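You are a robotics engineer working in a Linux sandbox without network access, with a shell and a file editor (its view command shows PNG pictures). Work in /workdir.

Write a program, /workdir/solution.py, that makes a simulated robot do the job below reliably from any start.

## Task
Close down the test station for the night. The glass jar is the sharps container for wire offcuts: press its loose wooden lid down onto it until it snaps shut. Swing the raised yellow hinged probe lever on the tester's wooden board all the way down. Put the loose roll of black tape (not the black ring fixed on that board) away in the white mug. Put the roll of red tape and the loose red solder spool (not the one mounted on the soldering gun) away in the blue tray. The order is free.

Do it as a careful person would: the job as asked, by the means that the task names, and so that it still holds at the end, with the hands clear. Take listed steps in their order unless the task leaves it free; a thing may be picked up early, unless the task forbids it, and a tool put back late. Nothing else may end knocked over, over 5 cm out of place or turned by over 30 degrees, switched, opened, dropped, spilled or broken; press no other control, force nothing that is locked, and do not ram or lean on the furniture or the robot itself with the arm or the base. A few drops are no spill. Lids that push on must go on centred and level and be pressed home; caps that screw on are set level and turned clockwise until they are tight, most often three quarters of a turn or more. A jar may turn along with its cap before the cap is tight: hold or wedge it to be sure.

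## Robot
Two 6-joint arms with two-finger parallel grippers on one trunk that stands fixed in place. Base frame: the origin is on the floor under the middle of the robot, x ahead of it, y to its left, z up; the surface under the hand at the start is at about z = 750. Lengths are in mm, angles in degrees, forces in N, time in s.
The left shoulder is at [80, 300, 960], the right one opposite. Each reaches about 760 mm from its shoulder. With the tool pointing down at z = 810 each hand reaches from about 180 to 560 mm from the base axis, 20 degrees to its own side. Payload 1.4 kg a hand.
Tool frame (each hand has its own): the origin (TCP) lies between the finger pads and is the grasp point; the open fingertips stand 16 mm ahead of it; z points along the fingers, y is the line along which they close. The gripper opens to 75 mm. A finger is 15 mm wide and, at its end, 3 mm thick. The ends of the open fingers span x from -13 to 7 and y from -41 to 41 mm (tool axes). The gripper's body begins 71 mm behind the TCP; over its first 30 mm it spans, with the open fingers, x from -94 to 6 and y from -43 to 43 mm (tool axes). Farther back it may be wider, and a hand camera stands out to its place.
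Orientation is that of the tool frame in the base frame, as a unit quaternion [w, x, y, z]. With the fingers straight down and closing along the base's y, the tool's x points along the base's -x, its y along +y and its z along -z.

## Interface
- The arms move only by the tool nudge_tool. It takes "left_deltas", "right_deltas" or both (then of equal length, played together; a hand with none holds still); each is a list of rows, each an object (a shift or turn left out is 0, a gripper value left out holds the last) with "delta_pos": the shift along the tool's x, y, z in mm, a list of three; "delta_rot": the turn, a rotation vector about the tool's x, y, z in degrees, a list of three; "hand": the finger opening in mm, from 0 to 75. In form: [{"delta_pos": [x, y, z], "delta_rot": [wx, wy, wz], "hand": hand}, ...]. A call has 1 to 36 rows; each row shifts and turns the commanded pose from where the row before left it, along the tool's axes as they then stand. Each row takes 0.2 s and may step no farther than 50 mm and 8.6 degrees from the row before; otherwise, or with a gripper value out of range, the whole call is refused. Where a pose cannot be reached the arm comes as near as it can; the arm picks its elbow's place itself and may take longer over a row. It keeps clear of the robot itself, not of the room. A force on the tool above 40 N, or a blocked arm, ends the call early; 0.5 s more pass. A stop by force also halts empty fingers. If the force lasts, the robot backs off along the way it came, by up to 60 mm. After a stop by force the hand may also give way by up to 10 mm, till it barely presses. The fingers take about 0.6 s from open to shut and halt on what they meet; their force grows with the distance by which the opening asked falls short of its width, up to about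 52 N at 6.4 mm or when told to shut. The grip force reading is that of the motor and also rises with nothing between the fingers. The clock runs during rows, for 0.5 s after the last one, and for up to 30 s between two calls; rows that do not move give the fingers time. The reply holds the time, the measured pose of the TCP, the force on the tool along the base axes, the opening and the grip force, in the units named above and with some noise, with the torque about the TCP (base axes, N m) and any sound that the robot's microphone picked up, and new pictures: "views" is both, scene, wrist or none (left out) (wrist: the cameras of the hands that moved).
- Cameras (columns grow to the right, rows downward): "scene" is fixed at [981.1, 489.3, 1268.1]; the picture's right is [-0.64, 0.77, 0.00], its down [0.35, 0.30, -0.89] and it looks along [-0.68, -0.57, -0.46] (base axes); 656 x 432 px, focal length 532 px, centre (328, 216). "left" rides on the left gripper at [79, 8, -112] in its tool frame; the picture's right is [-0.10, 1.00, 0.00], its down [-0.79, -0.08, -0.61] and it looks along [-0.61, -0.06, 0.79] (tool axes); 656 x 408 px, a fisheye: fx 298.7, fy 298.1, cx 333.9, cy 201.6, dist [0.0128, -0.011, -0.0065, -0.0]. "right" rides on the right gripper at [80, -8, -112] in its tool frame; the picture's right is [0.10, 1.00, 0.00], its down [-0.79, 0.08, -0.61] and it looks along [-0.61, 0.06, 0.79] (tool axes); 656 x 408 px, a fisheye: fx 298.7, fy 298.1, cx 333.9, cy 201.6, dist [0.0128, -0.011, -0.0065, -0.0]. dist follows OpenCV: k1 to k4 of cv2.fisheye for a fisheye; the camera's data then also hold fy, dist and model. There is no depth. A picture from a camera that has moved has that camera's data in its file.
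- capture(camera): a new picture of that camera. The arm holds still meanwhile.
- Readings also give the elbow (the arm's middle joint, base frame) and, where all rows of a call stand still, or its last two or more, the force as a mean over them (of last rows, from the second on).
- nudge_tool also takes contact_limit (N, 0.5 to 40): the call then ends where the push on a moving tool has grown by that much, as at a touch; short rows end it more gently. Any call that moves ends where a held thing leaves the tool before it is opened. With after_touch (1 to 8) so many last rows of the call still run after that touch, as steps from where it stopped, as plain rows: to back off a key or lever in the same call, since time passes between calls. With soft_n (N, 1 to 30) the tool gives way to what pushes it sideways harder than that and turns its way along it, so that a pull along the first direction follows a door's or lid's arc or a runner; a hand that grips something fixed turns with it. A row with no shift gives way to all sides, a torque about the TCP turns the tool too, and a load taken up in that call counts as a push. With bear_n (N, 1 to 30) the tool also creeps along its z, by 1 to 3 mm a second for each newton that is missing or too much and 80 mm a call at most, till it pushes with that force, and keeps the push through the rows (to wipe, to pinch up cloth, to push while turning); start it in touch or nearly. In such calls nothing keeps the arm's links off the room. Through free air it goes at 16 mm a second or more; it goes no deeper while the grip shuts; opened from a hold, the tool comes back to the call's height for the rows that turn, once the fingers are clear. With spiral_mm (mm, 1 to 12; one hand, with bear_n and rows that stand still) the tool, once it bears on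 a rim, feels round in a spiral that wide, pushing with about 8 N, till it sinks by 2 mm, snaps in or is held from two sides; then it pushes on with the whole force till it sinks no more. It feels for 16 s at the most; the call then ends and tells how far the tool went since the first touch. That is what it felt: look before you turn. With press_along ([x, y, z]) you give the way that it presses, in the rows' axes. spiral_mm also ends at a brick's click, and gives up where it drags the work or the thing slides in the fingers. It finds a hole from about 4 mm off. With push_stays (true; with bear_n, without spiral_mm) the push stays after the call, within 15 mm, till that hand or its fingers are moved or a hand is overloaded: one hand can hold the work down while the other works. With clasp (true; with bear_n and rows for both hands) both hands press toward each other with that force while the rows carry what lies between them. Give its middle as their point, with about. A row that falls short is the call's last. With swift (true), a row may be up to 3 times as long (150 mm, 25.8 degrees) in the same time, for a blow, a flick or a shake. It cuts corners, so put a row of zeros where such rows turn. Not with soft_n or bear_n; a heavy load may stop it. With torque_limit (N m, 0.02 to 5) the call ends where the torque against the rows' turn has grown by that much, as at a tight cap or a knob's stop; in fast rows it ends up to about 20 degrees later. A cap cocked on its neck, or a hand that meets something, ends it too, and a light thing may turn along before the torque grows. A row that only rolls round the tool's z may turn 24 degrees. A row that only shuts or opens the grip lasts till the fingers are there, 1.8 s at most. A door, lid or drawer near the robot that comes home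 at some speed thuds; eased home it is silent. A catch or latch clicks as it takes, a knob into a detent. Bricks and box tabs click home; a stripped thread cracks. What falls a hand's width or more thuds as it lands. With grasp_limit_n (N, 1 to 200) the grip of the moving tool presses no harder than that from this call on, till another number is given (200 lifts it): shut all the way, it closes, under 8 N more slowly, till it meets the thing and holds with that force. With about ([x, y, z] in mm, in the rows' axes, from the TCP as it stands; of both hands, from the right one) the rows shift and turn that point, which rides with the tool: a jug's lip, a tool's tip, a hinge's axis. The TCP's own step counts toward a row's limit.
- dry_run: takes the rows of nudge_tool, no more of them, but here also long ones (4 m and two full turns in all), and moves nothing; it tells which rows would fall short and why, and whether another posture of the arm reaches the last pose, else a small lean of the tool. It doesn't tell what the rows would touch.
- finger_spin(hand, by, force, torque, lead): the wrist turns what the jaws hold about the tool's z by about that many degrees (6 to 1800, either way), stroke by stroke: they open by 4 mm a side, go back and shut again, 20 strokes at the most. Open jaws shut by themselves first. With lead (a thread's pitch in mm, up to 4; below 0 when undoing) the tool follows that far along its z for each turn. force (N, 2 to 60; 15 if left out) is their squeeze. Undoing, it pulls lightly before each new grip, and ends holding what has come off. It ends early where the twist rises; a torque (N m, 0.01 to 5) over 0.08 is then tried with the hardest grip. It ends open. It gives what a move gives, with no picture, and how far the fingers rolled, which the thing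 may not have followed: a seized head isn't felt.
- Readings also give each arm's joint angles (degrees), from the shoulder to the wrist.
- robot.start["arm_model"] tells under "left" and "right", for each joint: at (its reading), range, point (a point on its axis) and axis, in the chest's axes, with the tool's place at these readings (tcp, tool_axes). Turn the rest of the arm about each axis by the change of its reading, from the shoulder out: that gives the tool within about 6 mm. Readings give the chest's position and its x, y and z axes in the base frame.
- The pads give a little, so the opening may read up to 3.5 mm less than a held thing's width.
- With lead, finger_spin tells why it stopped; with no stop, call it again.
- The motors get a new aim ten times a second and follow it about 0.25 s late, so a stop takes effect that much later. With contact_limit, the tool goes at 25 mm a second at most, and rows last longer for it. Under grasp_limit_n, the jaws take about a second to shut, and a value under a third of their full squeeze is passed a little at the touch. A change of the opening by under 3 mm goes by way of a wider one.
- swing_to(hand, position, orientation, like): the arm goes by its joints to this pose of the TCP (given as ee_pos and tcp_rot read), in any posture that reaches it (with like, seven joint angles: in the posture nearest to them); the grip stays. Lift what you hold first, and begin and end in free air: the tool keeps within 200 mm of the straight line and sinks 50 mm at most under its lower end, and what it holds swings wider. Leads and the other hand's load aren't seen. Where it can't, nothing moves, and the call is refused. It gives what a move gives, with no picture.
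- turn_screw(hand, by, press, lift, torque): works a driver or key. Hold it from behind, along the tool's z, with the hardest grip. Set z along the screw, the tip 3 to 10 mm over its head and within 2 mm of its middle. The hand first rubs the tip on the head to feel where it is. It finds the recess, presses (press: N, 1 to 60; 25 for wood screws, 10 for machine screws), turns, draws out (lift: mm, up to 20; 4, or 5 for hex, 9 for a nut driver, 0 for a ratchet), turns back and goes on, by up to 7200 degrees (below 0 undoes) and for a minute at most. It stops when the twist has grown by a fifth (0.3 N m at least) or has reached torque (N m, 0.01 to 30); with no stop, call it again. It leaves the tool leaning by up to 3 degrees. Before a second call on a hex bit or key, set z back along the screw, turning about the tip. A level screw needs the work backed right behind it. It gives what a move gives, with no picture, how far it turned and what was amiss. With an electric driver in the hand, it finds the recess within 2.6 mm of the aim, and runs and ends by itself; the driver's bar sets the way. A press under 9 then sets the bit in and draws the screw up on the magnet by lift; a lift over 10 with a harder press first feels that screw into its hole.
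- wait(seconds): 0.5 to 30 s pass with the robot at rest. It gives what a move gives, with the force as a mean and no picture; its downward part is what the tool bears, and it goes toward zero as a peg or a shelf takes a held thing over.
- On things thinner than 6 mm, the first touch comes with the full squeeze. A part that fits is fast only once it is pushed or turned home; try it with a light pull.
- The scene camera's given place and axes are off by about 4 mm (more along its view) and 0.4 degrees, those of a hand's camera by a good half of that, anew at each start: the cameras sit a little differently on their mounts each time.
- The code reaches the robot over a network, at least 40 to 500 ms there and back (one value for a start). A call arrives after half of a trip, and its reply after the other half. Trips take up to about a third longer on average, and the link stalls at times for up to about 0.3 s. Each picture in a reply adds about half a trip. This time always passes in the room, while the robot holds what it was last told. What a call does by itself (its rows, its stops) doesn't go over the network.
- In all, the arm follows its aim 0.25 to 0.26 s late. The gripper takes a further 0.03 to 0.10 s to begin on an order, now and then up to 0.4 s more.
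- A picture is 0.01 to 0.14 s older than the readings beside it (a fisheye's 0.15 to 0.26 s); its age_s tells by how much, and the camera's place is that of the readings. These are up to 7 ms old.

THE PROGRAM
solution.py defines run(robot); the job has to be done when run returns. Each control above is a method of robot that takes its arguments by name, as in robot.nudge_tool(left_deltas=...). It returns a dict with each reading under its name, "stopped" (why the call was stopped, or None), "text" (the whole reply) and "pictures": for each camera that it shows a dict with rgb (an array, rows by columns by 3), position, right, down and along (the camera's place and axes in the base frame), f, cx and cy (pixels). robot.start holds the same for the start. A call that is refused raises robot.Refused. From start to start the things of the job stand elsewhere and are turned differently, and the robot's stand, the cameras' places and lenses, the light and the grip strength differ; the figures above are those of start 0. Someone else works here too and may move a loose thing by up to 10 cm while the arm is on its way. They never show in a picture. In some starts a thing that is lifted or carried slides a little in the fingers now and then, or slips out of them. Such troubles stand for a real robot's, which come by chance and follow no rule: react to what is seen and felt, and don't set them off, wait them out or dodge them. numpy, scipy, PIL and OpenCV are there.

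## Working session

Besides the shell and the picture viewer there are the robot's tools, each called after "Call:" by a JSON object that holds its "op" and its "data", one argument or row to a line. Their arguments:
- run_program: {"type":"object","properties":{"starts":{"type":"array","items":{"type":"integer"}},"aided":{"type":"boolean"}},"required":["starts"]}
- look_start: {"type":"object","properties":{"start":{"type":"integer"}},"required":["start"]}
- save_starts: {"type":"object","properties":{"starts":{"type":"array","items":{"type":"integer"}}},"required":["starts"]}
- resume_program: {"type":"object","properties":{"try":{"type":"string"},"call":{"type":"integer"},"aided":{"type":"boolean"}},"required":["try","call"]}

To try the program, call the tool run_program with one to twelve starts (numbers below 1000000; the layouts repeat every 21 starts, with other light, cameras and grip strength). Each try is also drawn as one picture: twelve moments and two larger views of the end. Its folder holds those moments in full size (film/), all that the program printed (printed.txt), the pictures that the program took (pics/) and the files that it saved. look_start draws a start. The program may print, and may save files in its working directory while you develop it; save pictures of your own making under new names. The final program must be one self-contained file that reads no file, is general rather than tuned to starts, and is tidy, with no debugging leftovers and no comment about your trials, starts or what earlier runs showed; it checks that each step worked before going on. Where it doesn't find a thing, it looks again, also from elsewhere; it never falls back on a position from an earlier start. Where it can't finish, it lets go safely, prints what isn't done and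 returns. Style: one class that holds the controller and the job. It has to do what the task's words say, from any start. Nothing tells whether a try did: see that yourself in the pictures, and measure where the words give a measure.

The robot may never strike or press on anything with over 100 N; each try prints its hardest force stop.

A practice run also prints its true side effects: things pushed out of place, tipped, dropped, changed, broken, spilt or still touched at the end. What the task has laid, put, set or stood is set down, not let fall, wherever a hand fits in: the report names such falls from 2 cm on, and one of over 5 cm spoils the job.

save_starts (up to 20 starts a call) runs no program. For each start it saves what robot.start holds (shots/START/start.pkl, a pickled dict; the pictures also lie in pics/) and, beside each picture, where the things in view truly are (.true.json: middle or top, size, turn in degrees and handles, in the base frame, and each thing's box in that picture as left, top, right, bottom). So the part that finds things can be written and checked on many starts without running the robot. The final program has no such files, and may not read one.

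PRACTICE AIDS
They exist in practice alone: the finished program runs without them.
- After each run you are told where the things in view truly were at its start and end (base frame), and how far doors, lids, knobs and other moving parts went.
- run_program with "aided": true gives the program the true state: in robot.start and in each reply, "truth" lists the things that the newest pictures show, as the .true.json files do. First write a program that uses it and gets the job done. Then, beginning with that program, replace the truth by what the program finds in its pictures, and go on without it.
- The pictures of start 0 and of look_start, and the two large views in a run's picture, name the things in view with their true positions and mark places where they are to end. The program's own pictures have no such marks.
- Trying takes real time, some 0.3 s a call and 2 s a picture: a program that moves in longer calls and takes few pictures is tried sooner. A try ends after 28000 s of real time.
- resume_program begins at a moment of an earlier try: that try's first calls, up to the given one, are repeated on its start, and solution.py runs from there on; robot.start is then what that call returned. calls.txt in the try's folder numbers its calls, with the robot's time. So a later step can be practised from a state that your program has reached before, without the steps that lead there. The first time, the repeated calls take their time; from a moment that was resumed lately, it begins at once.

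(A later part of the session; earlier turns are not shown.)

```bash
cd /workdir/runs; for s in 21 24 27 30; do echo "--- $s"; awk '/===== lid/{p=1} /===== red tape/{p=0} p' 017_start$s/log.txt | grep -v "rest/cross\|travel/cross\|/grip r 1.*w 0.0\|recover" | sed 's/close_lid\///; s/lower_lever\///; s/red t:[^ ]* //; s/black:[^ ]* //; s/spool:[^ ]* //; s/mug:[^ ]* //; s/tray:[^ ]* //' | grep -v "settle" | cut -c1-150; done | head -150
```

```text
--- 21
[12] ===== lid
[16] LOOK 3 scene lid:0.79(-1,-3,-2) s19@42 lever:0.76(-3,-3,-0) TRUE lid [527. -67. 844.] 19 jar [530. -64. 792.]
[21] LOOK 4 right lid:0.67(0,-2,-2) s18@47 lever:0.57(-1,-1,-0) TRUE lid [527. -67. 844.] 19 jar [530. -64. 792.]
[24] LOOK 5 right lid:0.64(-1,-3,-2) s18@47 lever:0.61(-2,-2,-0) TRUE lid [527. -67. 844.] 19 jar [530. -64. 792.]
[29] wrapped/centre_lid r 9 aim [ 491.3 -105.7  872.6] err [2.4 0.4 5.8] w 0.0
[30] centre_lid/bear r 3 aim [ 491.3 -105.7  878.4] err [-5.6 -2.7 -3. ] w 0.0
[32] centre_lid/bear r 2 aim [ 491.3 -105.7  875.4] err [-5.3 -3.1 -1.5] w 0.0
[32] centre_lid/bear r 2 aim [ 492.7 -104.2  873.8] err [-7.2 -3.2 -0.3] w 0.0
[34] centre_lid/bear r 2 aim [ 494.1 -102.8  873.4] err [-8.5 -4.6  0. ] w 0.0
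[34] centre_lid/bear r 2 aim [ 495.4 -101.4  873.3] err [-9.8 -5.2  0.2] w 0.0
[36] centre_lid/bear r 2 aim [496.8 -99.9 873.4] err [-11.   -6.5   0.2] w 0.0
[36] centre_lid/bear r 2 aim [498.2 -98.5 873.5] err [-12.2  -7.7   0.2] w 0.0
[38] centre_lid/bear r 2 aim [499.6 -97.  873.5] err [-13.6  -9.3   0.2] w 0.0
[38] centre_lid/bear r 2 aim [501.  -95.6 873.5] err [-14.8 -10.5   0.1] w 0.0
[40] centre_lid/bear r 2 aim [502.4 -94.2 873.4] err [-10.9  -8.3  -8.3] w 0.0
[41] wrapped/centre_lid r 4 aim [ 486.  -108.2  895.1] err [-1.4 -2.4  0.7] w 0.0
[41] PLACE lid [526.1 -69.7 842.5] -> [530.3 -65.4 839. ] (8, 8, 4)
[44] LOOK 6 right lid:0.58(-1,-4,1) s0@76 lever:0.59(-3,-1,-0) TRUE lid [531. -63. 838.] 0 jar [531. -63. 792.]
[49] wrapped/press_lid r 3 aim [529.2 -66.8 867.9] err [2.1 0.6 3. ] w 0.0
[50] press_lid/bear r 2 aim [529.2 -66.8 871. ] err [ 0.9  0.3 -1. ] w 0.0
[51] press_lid/bear r 1 aim [529.2 -66.8 870. ] err [ 0.9  0.1 -2.4] w 0.0 heard: snap
[52] press_lid/bear r 2 aim [529.2 -66.8 867.6] err [-0.2  1.3 -2.2] w 0.0
[53] press_lid/bear r 3 aim [529.2 -66.8 865.4] err [ 1.3 -0.2  4.1] w 0.0
[55] wrapped/press_lid r 6 aim [505.9 -78.5 943.6] err [ 1.8 -1.1  3.3] w 0.0
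[55] LOOK 7 right lid:0.56(-2,-4,1) s0@26 lever:0.59(-3,-1,-0) TRUE lid [531. -63. 837.] 0 jar [531. -63. 792.]
[55] ===== lever
[58] wrapped/grip r 1 aim [505.9 -78.5 943.6] err [0.8 0.2 3.7] w 42.5
[62] LOOK 8 right lid:0.70(-4,-3,1) s1@-78 lever:0.56(-7,-0,-0)
[64] wrapped/lower_lever r 4 aim [ 559.9 -277.7  925.7] err [-0.2 -0.7 -2.7] w 42.5
[67] LOOK 9 right lever:0.54(-9,-1,-0)
[73] wrapped/grip r 1 aim [ 571.9 -293.6  858.8] err [-0.8 -0.  -3.6] w 18.2
[74] wrapped/lower_lever r 20 aim [ 560.6 -282.7  864.2] err [0. 0. 0.] w 11.8 stopped in row 4 (right hand): the held thing left the tool; the comman
[74] TROUBLE lever RuntimeError('stopped in row 4 (right hand): the held thing left the tool; the commanded pose is now the measured one')
[78] ===== lever
[80] wrapped/grip r 1 aim [ 550.5 -272.7  937.2] err [ 3.4 -0.9 -0.9] w 42.0
[82] LEVER 10 90 true 86.0
[82] LOOK 11 right lid:0.67(-5,-3,1) s0@-56 lever:0.57(-9,-1,-0)
[85] wrapped/lower_lever r 4 aim [ 552.8 -274.3  927.5] err [ 3.1 -1.5 -2.5] w 42.0
[87] LOOK 12 right lever:0.49(-9,-1,-0)
[93] wrapped/grip r 1 aim [ 567.1 -288.7  860.6] err [ 0.2 -1.8 -1.4] w 11.8
[97] wrapped/lower_lever r 19 aim [ 500.6 -220.6  793.8] err [ 5.6 -2.9  5.9] w 11.8
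[98] wrapped/lower_lever r 1 aim [ 500.6 -220.6  793.8] err [ 5.5 -3.6  4.7] w 11.5
[99] wrapped/grip r 1 aim [ 500.6 -220.6  793.8] err [12.   1.7  5.8] w 35.5
[102] wrapped/lower_lever r 10 aim [ 488.8 -208.6  933.6] err [-0.6  1.3  0.8] w 35.5
[102] LEVER 13 0 true -0.0
--- 24
[12] ===== lid
[15] LOOK 3 scene lid:0.81[421,-26,842] s20@90 lever:0.72(-6,-2,-0)
[22] LOOK 4 right lid:0.68(3,2,-2) s19@90 lever:0.60(-5,1,-0) TRUE lid [420. -25. 844.] 19 jar [420. -20. 792.]
[25] LOOK 5 right lid:0.67(3,2,-2) s18@88 lever:0.60(-5,1,-0) TRUE lid [420. -25. 844.] 19 jar [420. -20. 792.]
[30] wrapped/centre_lid r 9 aim [423.5 -72.9 871.9] err [0.7 1.2 2.8] w 0.0
[32] centre_lid/bear r 2 aim [423.5 -72.9 874.7] err [-2.8 -2.8 -3. ] w 0.0
[32] centre_lid/bear r 2 aim [423.5 -72.9 871.7] err [-2.8 -3.1 -1.1] w 0.0
[34] centre_lid/bear r 2 aim [423.5 -70.9 870.6] err [-3.4 -4.4 -0. ] w 0.0
[34] centre_lid/bear r 2 aim [423.5 -68.9 870.5] err [-3.3 -6.1  0.2] w 0.0
[36] centre_lid/bear r 2 aim [423.4 -66.9 870.7] err [-3.3 -7.6  0.3] w 0.0
[36] centre_lid/bear r 2 aim [423.4 -64.9 870.9] err [-3.3 -9.3  0.1] w 0.0
[37] centre_lid/bear r 2 aim [423.4 -62.9 870.8] err [ -3.4 -11.    0.1] w 0.0
[38] centre_lid/bear r 2 aim [423.3 -60.9 870.8] err [-4.4 -9.6 -4.8] w 0.0
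[40] centre_lid/bear r 3 aim [423.3 -58.9 865.9] err [ -4.5 -11.5  -5.2] w 0.0
[41] wrapped/centre_lid r 4 aim [418.9 -78.4 890.6] err [ 2.3 -0.2  1.8] w 0.0 heard: snap
[41] PLACE lid [422.7 -23.  841.7] -> [422.6 -17.  839. ] (8, 8, 4)
[45] LOOK 6 right lid:0.53(4,2,-0) s1@43 lever:0.59(-4,2,-0) TRUE lid [420. -20. 838.] 0 jar [420. -20. 792.]
[50] wrapped/press_lid r 3 aim [423.9 -17.6 867. ] err [-0.7 -0.2  0.7] w 0.0
[51] press_lid/bear r 1 aim [423.9 -17.6 867.7] err [-0.8 -1.  -1.7] w 0.0
[52] press_lid/bear r 1 aim [423.9 -17.6 866. ] err [-1.2 -0.9 -0.5] w 0.0
[52] press_lid/bear r 1 aim [423.9 -17.6 865.4] err [-1.6 -1.3 -0.9] w 0.0
[54] press_lid/bear r 2 aim [423.9 -17.6 864.5] err [-0.5 -0.6  2.1] w 0.0
[55] wrapped/press_lid r 6 aim [406.5 -31.2 943.9] err [-0.7 -1.8  0.6] w 0.0
[55] LOOK 7 right lid:0.54(4,2,-1) s1@52 lever:0.58(-4,3,-0) TRUE lid [420. -20. 838.] 0 jar [420. -20. 792.]
[55] ===== lever
[58] wrapped/grip r 1 aim [406.5 -31.2 943.9] err [-0.6 -0.3  2.2] w 42.4
[61] LOOK 8 right lid:0.69(3,2,-1) s2@13 lever:0.58(-4,2,-0)
[64] wrapped/lower_lever r 4 aim [ 578.3 -143.8  919.9] err [0.1 0.8 0.2] w 42.4
[66] LOOK 9 right lever:0.56(-1,2,-0)
[74] wrapped/grip r 1 aim [ 615.2 -143.8  858.7] err [ 2.2  2.  -0.7] w 19.0
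[76] wrapped/lower_lever r 20 aim [ 582.9 -142.6  863.9] err [0. 0. 0.] w 11.6 stopped in row 6 (right hand): the held thing left the tool; the comman
[76] TROUBLE lever RuntimeError('stopped in row 6 (right hand): the held thing left the tool; the commanded pose is now the measured one')
[79] ===== lever
[80] wrapped/grip r 1 aim [ 559.2 -142.9  932.9] err [ 3.9 -1.3 -0.7] w 42.6
[81] LEVER 10 75 true 72.6
[81] LOOK 11 right lid:0.67(5,3,-0) s2@26 lever:0.60(-1,2,-0)
[85] wrapped/lower_lever r 3 aim [ 562.1 -143.5  926.8] err [ 6.1 -0.1  2.3] w 42.6
[87] LOOK 12 right lever:0.49(0,3,-0)
[94] wrapped/grip r 1 aim [ 590.1 -143.4  862.3] err [ 3.  -0.5  1.1] w 11.8
[97] wrapped/lower_lever r 16 aim [ 515.4 -143.9  793.8] err [7.5 1.6 9.4] w 11.8
[98] wrapped/lower_lever r 1 aim [ 515.4 -143.9  793.8] err [7.  0.9 6.9] w 11.6 heard: thud
[99] wrapped/grip r 1 aim [ 515.4 -143.9  793.8] err [ -7.6  -3.3 -14.4] w 35.6
[102] wrapped/lower_lever r 10 aim [ 498.6 -144.   933.6] err [-0.6 -0.3  1.3] w 35.6
[102] LEVER 13 0 true -0.0
--- 27
[13] ===== lid
[15] wrapped/locate/look_out/grip l 1 aim [ 350.  190. 1040.] err [8.6 4.8 3.2] w 75.0
[17] LOOK 3 left lever:0.48(18,-6,-0) TRUE lid [527.   3. 844.] 19 jar [530.   7. 792.]
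[19] wrapped/locate/look_out/grip r 1 aim [ 300. -330.  980.] err [-10.6  -2.7   3.6] w 75.0
[24] LOOK 4 right lever:0.68(12,-8,-0) TRUE lid [527.   3. 844.] 19 jar [530.   7. 792.]
[27] LOOK 5 scene lid:0.76(-12,-9,-4) s23@46 lever:0.71(-0,-6,-0) TRUE lid [527.   3. 844.] 19 jar [530.   7. 792.]
[27] LOOK 6 scene lid:0.83(-13,-7,-5) s22@46 lever:0.71(-3,-5,-0) TRUE lid [527.   3. 844.] 19 jar [530.   7. 792.]
[34] LOOK 7 right lid:0.74(-6,-4,-1) s19@45 lever:0.60(-3,-5,-0) TRUE lid [527.   3. 844.] 19 jar [530.   7. 792.]
[38] LOOK 8 right lid:0.66(-5,-4,-0) s17@44 lever:0.60(-3,-5,-0) TRUE lid [527.   3. 844.] 19 jar [530.   7. 792.]
[47] wrapped/centre_lid r 10 aim [487.  -36.3 874.1] err [-0.5  1.6  4.2] w 0.0
[48] centre_lid/bear r 3 aim [487.  -36.3 878.2] err [-6.1 -1.  -3.8] w 0.0
[50] centre_lid/bear r 2 aim [487.  -36.3 874.4] err [-7.1 -2.5 -2.1] w 0.0
[51] centre_lid/bear r 2 aim [488.4 -34.8 872.2] err [-8.9 -3.7 -0.7] w 0.0
[52] centre_lid/bear r 2 aim [489.8 -33.4 871.4] err [-8.8 -3.5 -8.4] w 0.0
[53] wrapped/centre_lid r 4 aim [475.4 -42.6 893. ] err [0.7 0.9 3.4] w 0.0
[53] PLACE lid [521.8  -0.8 843.8] -> [526.    3.5 839. ] (8, 8, 4)
[56] LOOK 9 right lid:0.59(-6,-5,2) s0@-47 lever:0.59(-4,-4,-0) TRUE lid [531.   8. 838.] 0 jar [531.   7. 792.]
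[62] wrapped/press_lid r 3 aim [522.9   1.9 868.7] err [-1.1 -1.2  2. ] w 0.0
[63] press_lid/bear r 1 aim [522.9   1.9 870.7] err [-2.5 -0.5 -2.2] w 0.0 heard: snap
[64] press_lid/bear r 2 aim [522.9   1.9 868.4] err [-2.5 -0.6 -1.8] w 0.0
[65] press_lid/bear r 1 aim [522.9   1.9 866.5] err [-2.9 -1.6 -1.7] w 0.0
[66] press_lid/bear r 2 aim [522.9   1.9 864.8] err [-1.8 -1.3  5.2] w 0.0
[68] wrapped/press_lid r 6 aim [494.6 -16.6 941.2] err [ 1.6 -0.4  0.9] w 0.0
[68] LOOK 10 right lid:0.60(-7,-5,2) s1@-40 lever:0.64(-4,-4,-0) TRUE lid [531.   8. 838.] 0 jar [531.   7. 792.]
[68] ===== lever
[71] wrapped/grip r 1 aim [494.6 -16.6 941.2] err [-0.4  1.2  3.3] w 42.2
[75] LOOK 11 right lid:0.71(-8,-4,2) s1@-65 lever:0.60(-7,-4,-0)
[78] wrapped/lower_lever r 4 aim [ 556.8 -208.6  924.5] err [ 4.1 -0.9  5. ] w 42.2
[83] LOOK 12 right lever:0.60(-9,-3,-1)
[90] wrapped/grip r 1 aim [ 572.  -225.3  858.7] err [-3.5  0.7 -4.4] w 11.8
[95] wrapped/lower_lever r 20 aim [ 499.9 -153.4  793.7] err [ 2.8 -4.8  8. ] w 11.9
[96] wrapped/lower_lever r 1 aim [ 499.9 -153.4  793.7] err [ 1.6 -4.1  2.7] w 11.8 heard: thud
[97] wrapped/grip r 1 aim [ 499.9 -153.4  793.7] err [ -5.5 -11.4   3.3] w 35.5
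[100] wrapped/lower_lever r 10 aim [ 488.  -141.5  933.5] err [ 1.3 -0.3  1.4] w 35.8
[100] LEVER 13 0 true -0.0
--- 30
[12] ===== lid
[16] LOOK 3 scene lid:0.66(1,-1,-1) s20@48 lever:0.63(-1,2,-0) TRUE lid [527. -67. 844.] 19 jar [530. -64. 792.]
[22] LOOK 4 right lid:0.70(4,1,-1) s20@47 lever:0.60(3,4,-0) TRUE lid [527. -67. 844.] 19 jar [530. -64. 792.]
[25] LOOK 5 right lid:0.69(4,1,-1) s19@46 lever:0.66(3,4,-0) TRUE lid [527. -67. 844.] 19 jar [530. -64. 792.]
[31] wrapped/centre_lid r 9 aim [ 497.1 -102.2  873.1] err [1.8 1.  3.8] w 0.0
[32] centre_lid/bear r 2 aim [ 497.1 -102.2  876.9] err [-5.1 -3.2 -5.1] w 0.0
[34] centre_lid/bear r 3 aim [ 497.1 -102.2  871.7] err [ -8.4  -4.5 -12. ] w 0.0
[36] centre_lid/bear r 7 aim [ 498.5 -100.7  859.5] err [ -9.4  -4.2 -14.8] w 0.0
[37] wrapped/centre_lid r 3 aim [ 483.6 -110.7  874.7] err [-0.2 -0.3  1.2] w 0.0
[37] PLACE lid [531.4 -66.  842.9] -> [535.5 -61.6 839. ] (8, 8, 4)
[40] LOOK 6 right lid:0.58(5,1,0) s1@29 lever:0.61(3,4,-0) TRUE lid [531. -63. 838.] 0 jar [530. -64. 792.]
[46] wrapped/press_lid r 3 aim [535.2 -61.9 867.6] err [0.9 0.8 5.2] w 0.0
[48] press_lid/bear r 3 aim [535.2 -61.9 872.8] err [-1.6 -1.1 -5.4] w 0.0 heard: snap
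[49] press_lid/bear r 3 aim [535.2 -61.9 867.4] err [-1.9 -2.2 -1.2] w 0.0
[50] press_lid/bear r 1 aim [535.2 -61.9 866.1] err [-3.3 -0.9 -0.7] w 0.0
[52] press_lid/bear r 2 aim [535.2 -61.9 865.4] err [-0.9 -0.6  2. ] w 0.0
[54] wrapped/press_lid r 6 aim [511.9 -73.5 943.3] err [ 0.7 -1.4  1. ] w 0.0
[54] LOOK 7 right lid:0.58(6,2,1) s1@35 lever:0.61(3,4,-0) TRUE lid [530. -64. 837.] 0 jar [530. -64. 792.]
[54] ===== lever
[56] wrapped/grip r 1 aim [511.9 -73.5 943.3] err [ 0.4 -0.7  2.2] w 42.6
[60] LOOK 8 right lid:0.68(4,2,1) s1@15 lever:0.59(1,5,-0)
[64] wrapped/lower_lever r 4 aim [ 565.4 -270.5  924.7] err [ 0.9 -1.   1.4] w 42.6
```

```bash
cd /workdir/runs; awk '/===== red tape/{p=1} p' 017_start24/log.txt | head -14 | cut -c1-230
```

```text
[102] ===== red tape
[102] PLAN right tilt 30 head 13 clear 15 1.3s
[105] wrapped/put_in_tray/pick/grip r 1 aim [ 498.6 -144.   933.6] err [-0.7  0.   1.8] w 74.6
[108] put_in_tray/pick/travel/cross r 12 aim [262.8 -65.2 882.9] err [ 0.4 -2.3 -6.3] w 74.6
[108] LOOK 14 right red t:0.57(6,3,0) black:0.49(4,0,0) spool:0.69(5,1,0) mug:0.56(6,2,0) lid:0.57(7,4,-1) s2@61 tray:0.58(6,3,0)
[110] pick/close_in/settle r 7 aim [308.2 -54.7 805.6] err [0. 0. 0.] w 74.6 right hand out of reach, approached as far as the arm can: row 7 (row 7: the arm would meet the robot's body; short by 6.0 mm and 0.0 degrees)
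[110] TROUBLE red tape RuntimeError("right hand out of reach, approached as far as the arm can: row 7 (row 7: the arm would meet the robot's body; short by 6.0 mm and 0.0 degrees)")
[110] ===== recovery
[111] wrapped/recover/grip r 1 aim [308.2 -54.7 805.6] err [-0.3 -0.2 -0.4] w 74.6
[113] wrapped/recover r 6 aim [283.8 -60.2 873.9] err [ 0.9 -0.3  1.7] w 74.6
[113] ===== red tape
[113] PLAN right tilt 36 head -2 clear 17 1.4s
[115] wrapped/put_in_tray/pick/grip r 1 aim [283.8 -60.2 873.9] err [ 1.  -0.2  1.8] w 74.6
[117] put_in_tray/pick/travel/cross r 7 aim [251.4 -46.  875.2] err [ 0.6 -2.4  0.4] w 74.6
```

```bash
cd /workdir/dev; ls; wc -l p1.py p2.py p3.py hook.py; cat mk.sh; cat p1.py
```

```text
a_col.py
a_fric.py
c_data.pkl
c_data.py
c_fing.py
c_fing2.py
c_fit.py
cam.py
d1.py
e1.py
e2.py
e3.py
e4.py
e5.py
e6.py
fing.npy
hook.py
lib.py
m0.png
m18.png
m9.png
mk.sh
montage.py
p1.py
p2.py
p3.py
replay.py
t_close.py
t_lev.py
t_lev2.py
t_lev3.py
t_lev4.py
t_panel.py
t_plan.py
t_scene.py
t_wrist.py
t_zoom.py
truth.py
v1
vt.py
z.png
z2.png
  143 p1.py
  246 p2.py
  700 p3.py
   60 hook.py
 1149 total
#!/bin/bash
cd /workdir/dev; cat p1.py p2.py p3.py "$@" > /workdir/solution.py; python3 -m pyflakes /workdir/solution.py 2>/dev/null; python3 -m py_compile /workdir/solution.py
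"""Close down the test station: snap the jar's lid shut, lower the probe lever, and put the
black tape in the mug and the red tape and the solder spool in the tray.

Lengths are in mm, angles in degrees, forces in N. Positions are in the robot's base frame.
"""
import itertools
from types import SimpleNamespace

import cv2
import numpy as np
from scipy.ndimage import gaussian_filter1d
from scipy.spatial.transform import Rotation

TABLE = 750.0
UP = np.array([0.0, 0.0, 1.0])

# ---------------------------------------------------------------------------- arm and hand

HANDS = ('left', 'right')
SHOULDER = {'left': np.array([60.0, 300.0, 960.0]), 'right': np.array([60.0, -300.0, 960.0])}
SHOULDER_OFFSET, UPPER_ARM, FOREARM, WRIST_LINK, ELBOW_OFFSET = 20.0, 264.0, 252.2, 73.9, 13.75
WRIST_TO_TCP = np.array([44.0, 0.0, 166.4])
# Joints: shoulder turn, shoulder pitch, elbow, wrist pitch, wrist side, wrist roll.
JOINT_MIN = np.array([-100.0, -40.0, 26.0, -85.0, -80.0, -113.0])
JOINT_MAX = np.array([100.0, 110.0, 165.0, 85.0, 80.0, 113.0])
JOINT_SPARE = np.array([3.0, 3.0, 9.0, 3.0, 3.0, 3.0])  # kept from the limits in planning
JOINT_STIFFNESS = np.array([80.0, 80.0, 80.0, 12.0, 12.0, 12.0])  # N m per radian
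JOINT_LAG = np.array([0.2, 0.9, 0.2, 0.15, 0.25, 0.2])  # how far friction holds a joint back
FINGERTIP = np.array([2.0, 0.0, 16.0])
# Cross-sections of a finger along the tool's z: (z, least x, greatest x, thickness).
FINGER = np.array([(-70, -92, 7, 24), (-52, -92, 7, 24), (-40, -58, 7, 19), (-30, -44, 7, 14), (-20, -30.5, 7, 8.8),
                   (-12, -25.5, 7, 6.9), (-4, -20, 7, 5), (4, -13, 7, 3.7), (12, -6, 7, 2.5), (16, -0.5, 5, 2.7)])
FULL_OPENING = 75.0


def rot(vector):
    return Rotation.from_rotvec(np.radians(vector)).as_matrix()


def rotation_vector(matrix):
    return np.degrees(Rotation.from_matrix(matrix).as_rotvec())


def direction(heading):
    return np.array([np.cos(np.radians(heading)), np.sin(np.radians(heading)), 0.0])


def bearing(vector):
    return float(np.degrees(np.arctan2(vector[1], vector[0])))


def slope(normal):
    """Angle between a vector and the vertical."""
    return float(np.degrees(np.arctan2(np.hypot(normal[0], normal[1]), normal[2])))


def distance(a, b):
    """Horizontal distance between two points."""
    return float(np.hypot(a[0] - b[0], a[1] - b[1]))


def at_height(point, z):
    return np.array([point[0], point[1], z], float)


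def tool_axes(heading, tilt):
    """Fingers down, closing across the heading, and swung toward the heading by the tilt."""
    return rot([0, 0, heading]) @ rot([0, -tilt, 0]) @ np.diag([-1.0, 1.0, -1.0])


def poses_between(start, end, step=None, count=None):
    """Poses along the straight way from one pose to another, the last of them the end."""
    shift, turn = end[0] - start[0], rotation_vector(start[1].T @ end[1])
    count = count or int(max(np.linalg.norm(shift) / step, np.linalg.norm(turn) / 5.5)) + 1
    return [(start[0] + shift * share, start[1] @ rot(turn * share)) for share in np.arange(1, count + 1) / count]


def inverse_kinematics(hand, position, axes):
    """Joint angles for a pose. Beyond the arm's reach the elbow comes out straight."""
    wrist = position - axes @ WRIST_TO_TCP - SHOULDER[hand]
    turn = bearing(wrist)
    out, z = direction(turn), axes[:, 2]
    side = np.arcsin(np.clip(z @ direction(turn + 90), -1, 1))
    pitch = np.arctan2(z @ out, z[2]) % (2 * np.pi)
    u = wrist @ out - SHOULDER_OFFSET - WRIST_LINK * np.sin(pitch)
    v = wrist[2] - WRIST_LINK * np.cos(pitch)
    cosine = (u * u + v * v - UPPER_ARM ** 2 - FOREARM ** 2) / (2 * UPPER_ARM * FOREARM)
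    bend = np.arccos(np.clip(cosine, -1, 1))
    shoulder = np.arctan2(u, v) - np.arctan2(FOREARM * np.sin(bend), UPPER_ARM + FOREARM * np.cos(bend))
    elbow = bend + np.radians(ELBOW_OFFSET)
    unrolled = np.cos(pitch) * out - np.sin(pitch) * UP
    roll = np.arctan2(axes[:, 0] @ np.cross(z, unrolled), axes[:, 0] @ unrolled)
    return np.r_[turn, np.degrees([shoulder, elbow, pitch - shoulder - elbow, side, roll])]


def forward_kinematics(hand, q):
    """The tool's position and axes, and a point on and the direction of each joint's axis."""
    plane = rot([0, 0, q[0]])
    shoulder = SHOULDER[hand] + SHOULDER_OFFSET * plane[:, 0]
    elbow = shoulder + UPPER_ARM * (plane @ rot([0, q[1], 0]))[:, 2]
    knuckle = elbow + FOREARM * (plane @ rot([0, q[1] + q[2] - ELBOW_OFFSET, 0]))[:, 2]
    link = plane @ rot([0, q[1] + q[2] + q[3], 0])
    wrist = knuckle + WRIST_LINK * link[:, 2]
    axes = link @ rot([-q[4], 0, 0]) @ rot([0, 0, q[5]])
    points = np.array([SHOULDER[hand], shoulder, elbow, knuckle, wrist, wrist])
    hinges = np.array([UP, plane[:, 1], plane[:, 1], plane[:, 1], -link[:, 0], axes[:, 2]])
    return wrist + axes @ WRIST_TO_TCP, axes, points, hinges


def press_offsets(hand, q, force):
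    """How far each soft joint must be commanded past its angle for the fingertips to press down."""
    position, axes, points, hinges = forward_kinematics(hand, q)
    moments = np.cross(position + axes @ FINGERTIP - points, -force * UP) / 1000
    return np.degrees((hinges * moments).sum(1) / JOINT_STIFFNESS)


def box_points(xs, ys, zs):
    return np.array(list(itertools.product(xs, ys, zs)), float)


def finger_points(opening, side, sections=FINGER):
    """Points on one finger (side 1 or -1), in the tool frame."""
    return np.concatenate([box_points(np.linspace(low, high, 4), side * (opening / 2 + np.array([0, thickness])), [z])
                           for z, low, high, thickness in sections])


def hand_points(opening):
    """Points on the fingers, the gripper's body and its camera, in the tool frame."""
    body = box_points(np.linspace(-94, 6, 5), np.linspace(-43, 43, 5), (-70, -95))
    camera = box_points((72, 104), (-24, 0, 24), (-106, -138))
    bracket = box_points((25, 50), (-10, 10), [-120])
    return np.concatenate([finger_points(opening, 1), finger_points(opening, -1), body, camera, bracket])


def clearance(points, posts):
    """Least distance from the points to upright cylinders, given as rows (x, y, radius, top)."""
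    if len(posts) == 0:
        return np.inf
    aside = np.linalg.norm(points[:, None, :2] - posts[:, :2], axis=2) - posts[:, 2]
    above = points[:, None, 2] - posts[:, 3]
    outside = np.hypot(np.maximum(aside, 0), np.maximum(above, 0))
    return float((outside + np.minimum(np.maximum(aside, above), 0)).min())
```

```bash
cd /workdir/dev; cat p2.py
```

```text
# ---------------------------------------------------------------------------- the things

# Each colour is a range of (red - green) / sum, of (green - blue) / sum and of brightness,
# the last as a multiple of the wooden table's.
COLOURS = {
    'red': ((0.17, 1.0), (-0.08, 0.11), (0.25, 9)),
    'blue': ((-1.0, -0.04), (-1.0, -0.06), (0.2, 9)),
    'yellow': ((0.04, 0.26), (0.2, 1.0), (0.3, 9)),
    'white': ((-0.03, 0.07), (-0.015, 0.07), (0.6, 9)),
    'black': ((-0.05, 0.09), (-0.05, 0.09), (-1, 0.85)),
    'lit': ((-1.0, 1.0), (-1.0, 1.0), (0.85, 9)),
    'wood': ((0.03, 0.2), (0.075, 0.22), (0.4, 9)),
    'pale wood': ((0.02, 0.13), (0.085, 0.19), (1.25, 9)),
}
COLOUR_BLUR = (0.04, 0.04, 0.3)
LEVER_RAISED, LEVER_LENGTH = 95, 77.0  # the lever's angle when up, and from its hinge to its peg
TRAY_FLOOR = 3.5


def circle(radius, z, count=40, span=(0, 360)):
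    angles = np.radians(np.linspace(*span, count, endpoint=False))
    return np.stack([radius * np.cos(angles), radius * np.sin(angles), np.full(count, float(z))], 1)


def cylinder(radius, low, high):
    return np.concatenate([circle(radius, low), circle(radius, high)])


def make_shape(z, radius, height, edges, spots, turns=(0,), marks=None, slack=(0, 0, 0), **more):
    """A thing about its own origin, which rests at z above the table. Edges are convex outlines with a
    colour inside (1) or outside (-1) of them. Spots have or lack a colour, and their x points to the
    camera. A search starts from each of the turns, or from those in which the marks show their colour
    best, and may rotate the shape about the base axes by about the slack."""
    return SimpleNamespace(z=TABLE + z, radius=radius, height=height, edges=edges, spots=spots, marks=marks,
                           turns=np.array([rot([0, 0, turn]) for turn in turns]), slack=np.array(slack, float), **more)


def tape_shape(colour):
    return make_shape(
        9.5, 31.0, 19.0, weight=0.4,
        edges=[(cylinder(31, -9.5, 9.5), colour, 1), (circle(20.5, 9.5), colour, -1)],
        spots=[(circle(26, 9.5, 12), colour, True), (circle(19, 9.5, 12), colour, False),
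               (circle(40, -9.5, 8, (-90, 110)), colour, False),
               (np.r_[circle(5, 9.5, 3), circle(11, 9.5, 8)], 'lit', False)])


def lever_shape(angle):
    """The lever about its hinge, with the tester's white panel beside it: y is the hinge's axis,
    and the lever swings down toward x."""
    swing = rot([0, -angle, 0])
    return make_shape(
        28.0, 30.0, 120.0, turns=range(0, 360, 8), slack=(0, 0, 8), angle=angle,
        edges=[(box_points((4, 80.5), (-9.4, 9.4), (-2.6, 2.6)) @ swing.T, 'yellow', 1),
               ((cylinder(5.4, 4, 26) + [LEVER_LENGTH, 0, 0]) @ swing.T, 'black', 1),
               (box_points((-86.5, -12.5), (-212.5, -45), [34.5]), 'white', 1)],
        spots=[(box_points([0], [0], range(15, 80, 10)), 'yellow', True),
               (box_points([0], (-24, 24), (15, 35, 55)), 'yellow', False)],
        marks=(box_points((-76, -62, -36, -22), range(-200, -50, 16), [34.5]), 'white'))


def fingers_shape(opening):
    ends = FINGER[FINGER[:, 0] >= -20]
    return SimpleNamespace(edges=[(finger_points(opening, side, ends), 'black', 1) for side in (1, -1)])


SHAPES = {
    'red tape': tape_shape('red'),
    'black tape': tape_shape('black'),
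    'spool': make_shape(
        14.0, 27.0, 28.0, weight=1.8,
        edges=[(cylinder(27, 12, 14), 'red', 1), (cylinder(27, -14, 14), 'red', 1)],
        spots=[(circle(9, 14, 6), 'red', True), (circle(19, 14, 10), 'red', True),
               (circle(38, 14, 8, (70, 320)), 'red', False)]),
    'mug': make_shape(
        47.5, 39.0, 95.0,
        edges=[(cylinder(38.7, -44, 47), 'white', 1), (circle(38.7, 47), 'white', 1)],
        spots=[(box_points([0], (-28, 0, 28), (-25, 0, 25, 45)), 'white', True),
               (box_points([0], (-50, 50), (-30, 0, 30)), 'white', False)]),
    'lid': make_shape(
        91.0, 46.0, 122.0, slack=(12, 12, 0),
        edges=[(circle(44, 12), 'pale wood', 1), (np.r_[cylinder(45, -2.5, 10.5), circle(43, 12.5)], 'wood', 1)],
        spots=[(np.r_[circle(14, 12, 4), circle(30, 12, 10)], 'pale wood', True),
               (circle(66, 12, 10, (50, 339)), 'pale wood', False)]),
    'tray': make_shape(
        15.0, 115.0, 30.0, turns=range(0, 180, 30), slack=(0, 0, 12),
        edges=[(np.r_[box_points((-94, 94), (-64, 64), [15]), box_points((-90, 90), (-60, 60), [-15])], 'blue', 1)],
        spots=[(np.r_[circle(30, 0, 6), circle(58, 0, 14)], 'blue', True), (circle(125, 0, 12), 'blue', False)]),
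    'lever': lever_shape(LEVER_RAISED),
}
TRAY_RIM = np.r_[box_points(np.linspace(-93, 93, 19), (-63, 63), [0]),
                 box_points((-93, 93), np.linspace(-53, 53, 11), [0])]

# ---------------------------------------------------------------------------- vision


def project(view, points):
    """Pixels of points, in a pinhole or a fisheye camera."""
    x, y, z = np.moveaxis((points - view.position) @ view.axes.T, -1, 0)
    if view.dist is None:
        scale = 1 / np.maximum(z, 1e-3)
    else:
        radius = np.hypot(x, y) + 1e-9
        angle = np.arctan2(radius, z)
        scale = angle * np.polyval([*view.dist[::-1], 1], angle ** 2) / radius
    return np.stack([x * scale, y * scale], -1) * view.focal + view.centre


def sample(image, pixels):
    """Interpolated values at a two-dimensional array of pixels; zero outside the picture."""
    return cv2.remap(image, np.clip(pixels, -9, 9999).astype(np.float32), None, cv2.INTER_LINEAR)


def make_view(picture):
    """A picture with its camera, a map of each colour and a map of where it shows the scene."""
    rgb = cv2.GaussianBlur(picture['rgb'].astype(np.float32), (0, 0), 0.7)
    view = SimpleNamespace(
        position=np.array(picture['position'], float), rgb=rgb, dist=picture.get('dist'),
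        axes=np.array([picture['right'], picture['down'], picture['along']], float),
        focal=np.array([picture['f'], picture.get('fy', picture['f'])]),
        centre=np.array([picture['cx'], picture['cy']]))
    total = rgb.sum(2)
    reddish, yellowish = np.moveaxis(-np.diff(rgb, axis=2), 2, 0) / (total + 30)
    wooden = (reddish > 0.03) & (reddish < 0.2) & (yellowish > 0.1)
    features = (reddish, yellowish, total / np.median(total[wooden] if wooden.any() else total))
    view.colour = {}
    for name, ranges in COLOURS.items():
        inside = [np.minimum(feature - low, high - feature) / blur
                  for feature, (low, high), blur in zip(features, ranges, COLOUR_BLUR)]
        view.colour[name] = np.clip(np.min(inside, 0) + 0.5, 0, 1).astype(np.float32)
    view.seen = np.ones(total.shape, np.float32)
    if view.dist is not None:
        rows, columns = np.indices(total.shape)
        view.seen[np.hypot(columns - view.centre[0], rows - view.centre[1]) > 1.06 * view.focal[0]] = 0
    return view


def cover(view, points):
    """Mark the part of a picture that a convex body hides."""
    hull = cv2.convexHull(project(view, points).round().astype(np.int32))
    cv2.fillConvexPoly(view.seen, hull, 0)
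    cv2.polylines(view.seen, [hull], True, 0, 5)


def colour_share(view, points, colour, wanted):
    """For each row of points, the share that has, or lacks, a colour. Hidden points count in part."""
    pixels = project(view, points)
    seen, has = sample(view.seen, pixels), sample(view.colour[colour], pixels)
    return ((has if wanted else 1 - has) * seen + (0.3 if wanted else 0.8) * (1 - seen)).mean(1)


def spot_score(view, shape, positions):
    """How well the colours fit the shape at each of the positions, from 0 to 1."""
    toward = (view.position - positions) * [1, 1, 0]
    toward /= np.linalg.norm(toward, axis=1, keepdims=True) + 1e-9
    frames = np.stack([toward, np.cross(UP, toward), np.broadcast_to(UP, toward.shape)], 1)
    return np.prod([colour_share(view, positions[:, None] + points @ frames, colour, wanted)
                    for points, colour, wanted in shape.spots], 0)


def likely_turns(view, shape, position):
    """The axes with which a shape at a position best shows its marks."""
    if shape.marks is None:
        return shape.turns
    points, colour = shape.marks
    shares = colour_share(view, position + points @ shape.turns.transpose(0, 2, 1), colour, True)
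    return shape.turns[np.argsort(shares)[-4:]]


def outline(view, vertices, count):
    """Evenly spaced points on the silhouette of a convex body, with its outward normals in the picture."""
    pixels = project(view, vertices)
    order = cv2.convexHull(pixels.astype(np.float32), returnPoints=False).ravel()
    order = np.append(order, order[0])
    length = np.r_[0, np.cumsum(np.linalg.norm(np.diff(pixels[order], axis=0), axis=1))]
    along = (np.arange(count) + 0.5) / count * length[-1]
    points, behind, ahead = (np.stack([np.interp(along + shift, length, c) for c in vertices[order].T], 1)
                             for shift in (0, -1, 1))
    tangents = project(view, ahead) - project(view, behind)
    normals = tangents[:, ::-1] * [1, -1]
    return points, normals / (np.linalg.norm(normals, axis=1, keepdims=True) + 1e-9)


def edge_profiles(view, shape, position, axes, reach):
    """For points on the shape's outlines: how much the picture looks like that edge at each half
    pixel along the normal, whether the point is in view, and how a shift or turn would move it."""
    offsets = np.arange(-2 * reach - 4, 2 * reach + 5) / 2
    profiles, seen, slopes = [], [], []
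    for index, (vertices, colour, side) in enumerate(shape.edges):
        points, normals = outline(view, position + vertices @ axes.T, 40 if index else 80)
        normals = normals * side
        pixels = project(view, points)
        line = pixels[:, None] + offsets[:, None] * normals[:, None]
        rgb, has, clear = (sample(image, line) for image in (view.rgb, view.colour[colour], view.seen))
        contrast = np.linalg.norm(rgb[:, 6:-2] - rgb[:, 2:-6], axis=2)
        profiles.append(has[:, :-8] * (1 - 0.5 * has[:, 8:]) * contrast / (contrast + 20) * clear[:, 4:-4])
        seen.append(clear[:, len(offsets) // 2])
        shift = np.stack([((project(view, points + e) - pixels) * normals).sum(1) for e in np.eye(3)], 1)
        slopes.append(np.c_[shift, np.radians(np.cross(points - position, shift))])
    return np.concatenate(profiles), np.concatenate(seen), np.concatenate(slopes)


def fit_shape(view, shape, position, axes, doubt):
    """Shift and turn a shape till its outlines lie on the picture's edges (cross-entropy search).
    The doubt tells how far off it may be along and about the base axes."""
    rng = np.random.default_rng(0)
    doubt = np.maximum(doubt, 1e-3)
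    moved, covariance, reach = np.zeros(6), np.diag(doubt ** 2), 40
    for _ in range(10):
        profiles, seen, slopes = edge_profiles(view, shape, position, axes, reach)
        steps = rng.multivariate_normal(np.zeros(6), covariance, 900, check_valid='ignore')
        moves = steps @ slopes.T
        blur = np.median(moves.std(0))
        profiles = gaussian_filter1d(profiles, max(0.5 * blur, 0.7), axis=1)
        bins = np.clip(np.rint(2 * (moves + reach)), 0, 4 * reach).astype(int)
        merit = profiles[np.arange(len(slopes)), bins].mean(1)
        merit *= 1 - 0.008 * np.square((moved + steps) / doubt).sum(1)
        best = steps[np.argsort(merit)[-40:]]
        step, covariance = best.mean(0), 1.8 * np.cov(best.T)
        position, axes, moved = position + step[:3], rot(step[3:]) @ axes, moved + step
        reach = int(np.clip(3 * blur + 3, 4, 40))
    profiles, seen, _ = edge_profiles(view, shape, position, axes, 1)
    return SimpleNamespace(position=position, axes=axes, seen=seen.mean(),
                           score=profiles.max(1).sum() / max(seen.sum(), 0.45 * len(seen)))


def find_shape(view, shape, centre, radius, height_doubt):
    """Fits of a shape at the likeliest places within a radius of the centre, best first.
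    Places seen at a grazing angle are left out."""
    steps = np.arange(-radius, radius + 1, 6.0)
    places = box_points(centre[0] + steps, centre[1] + steps, [shape.z])
    steep = np.linalg.norm(places[:, :2] - view.position[:2], axis=1) < 2.6 * (view.position[2] - TABLE)
    places = places[steep & (np.linalg.norm(places[:, :2] - centre[:2], axis=1) <= radius)]
    if len(places) == 0:
        return []
    scores = spot_score(view, shape, places)
    spread, lean = max(shape.radius / 5, height_doubt), 0.3 * height_doubt
    doubt = np.array([spread, spread, height_doubt, *np.hypot(shape.slack, (lean, lean, 0))])
    floor, fits = max(0.12, 0.4 * scores.max()), []
    while scores.max() > floor and len(fits) < 4:
        place = places[scores.argmax()]
        scores[np.linalg.norm(places - place, axis=1) < max(shape.radius, 40)] = 0
        fit = max((fit_shape(view, shape, place, axes, doubt) for axes in likely_turns(view, shape, place)),
                  key=lambda fit: fit.score)
        fit.score *= np.sqrt(spot_score(view, shape, fit.position[None])[0]) * min(1, fit.seen / 0.55)
        fits.append(fit)
    return sorted(fits, key=lambda fit: -fit.score)
```

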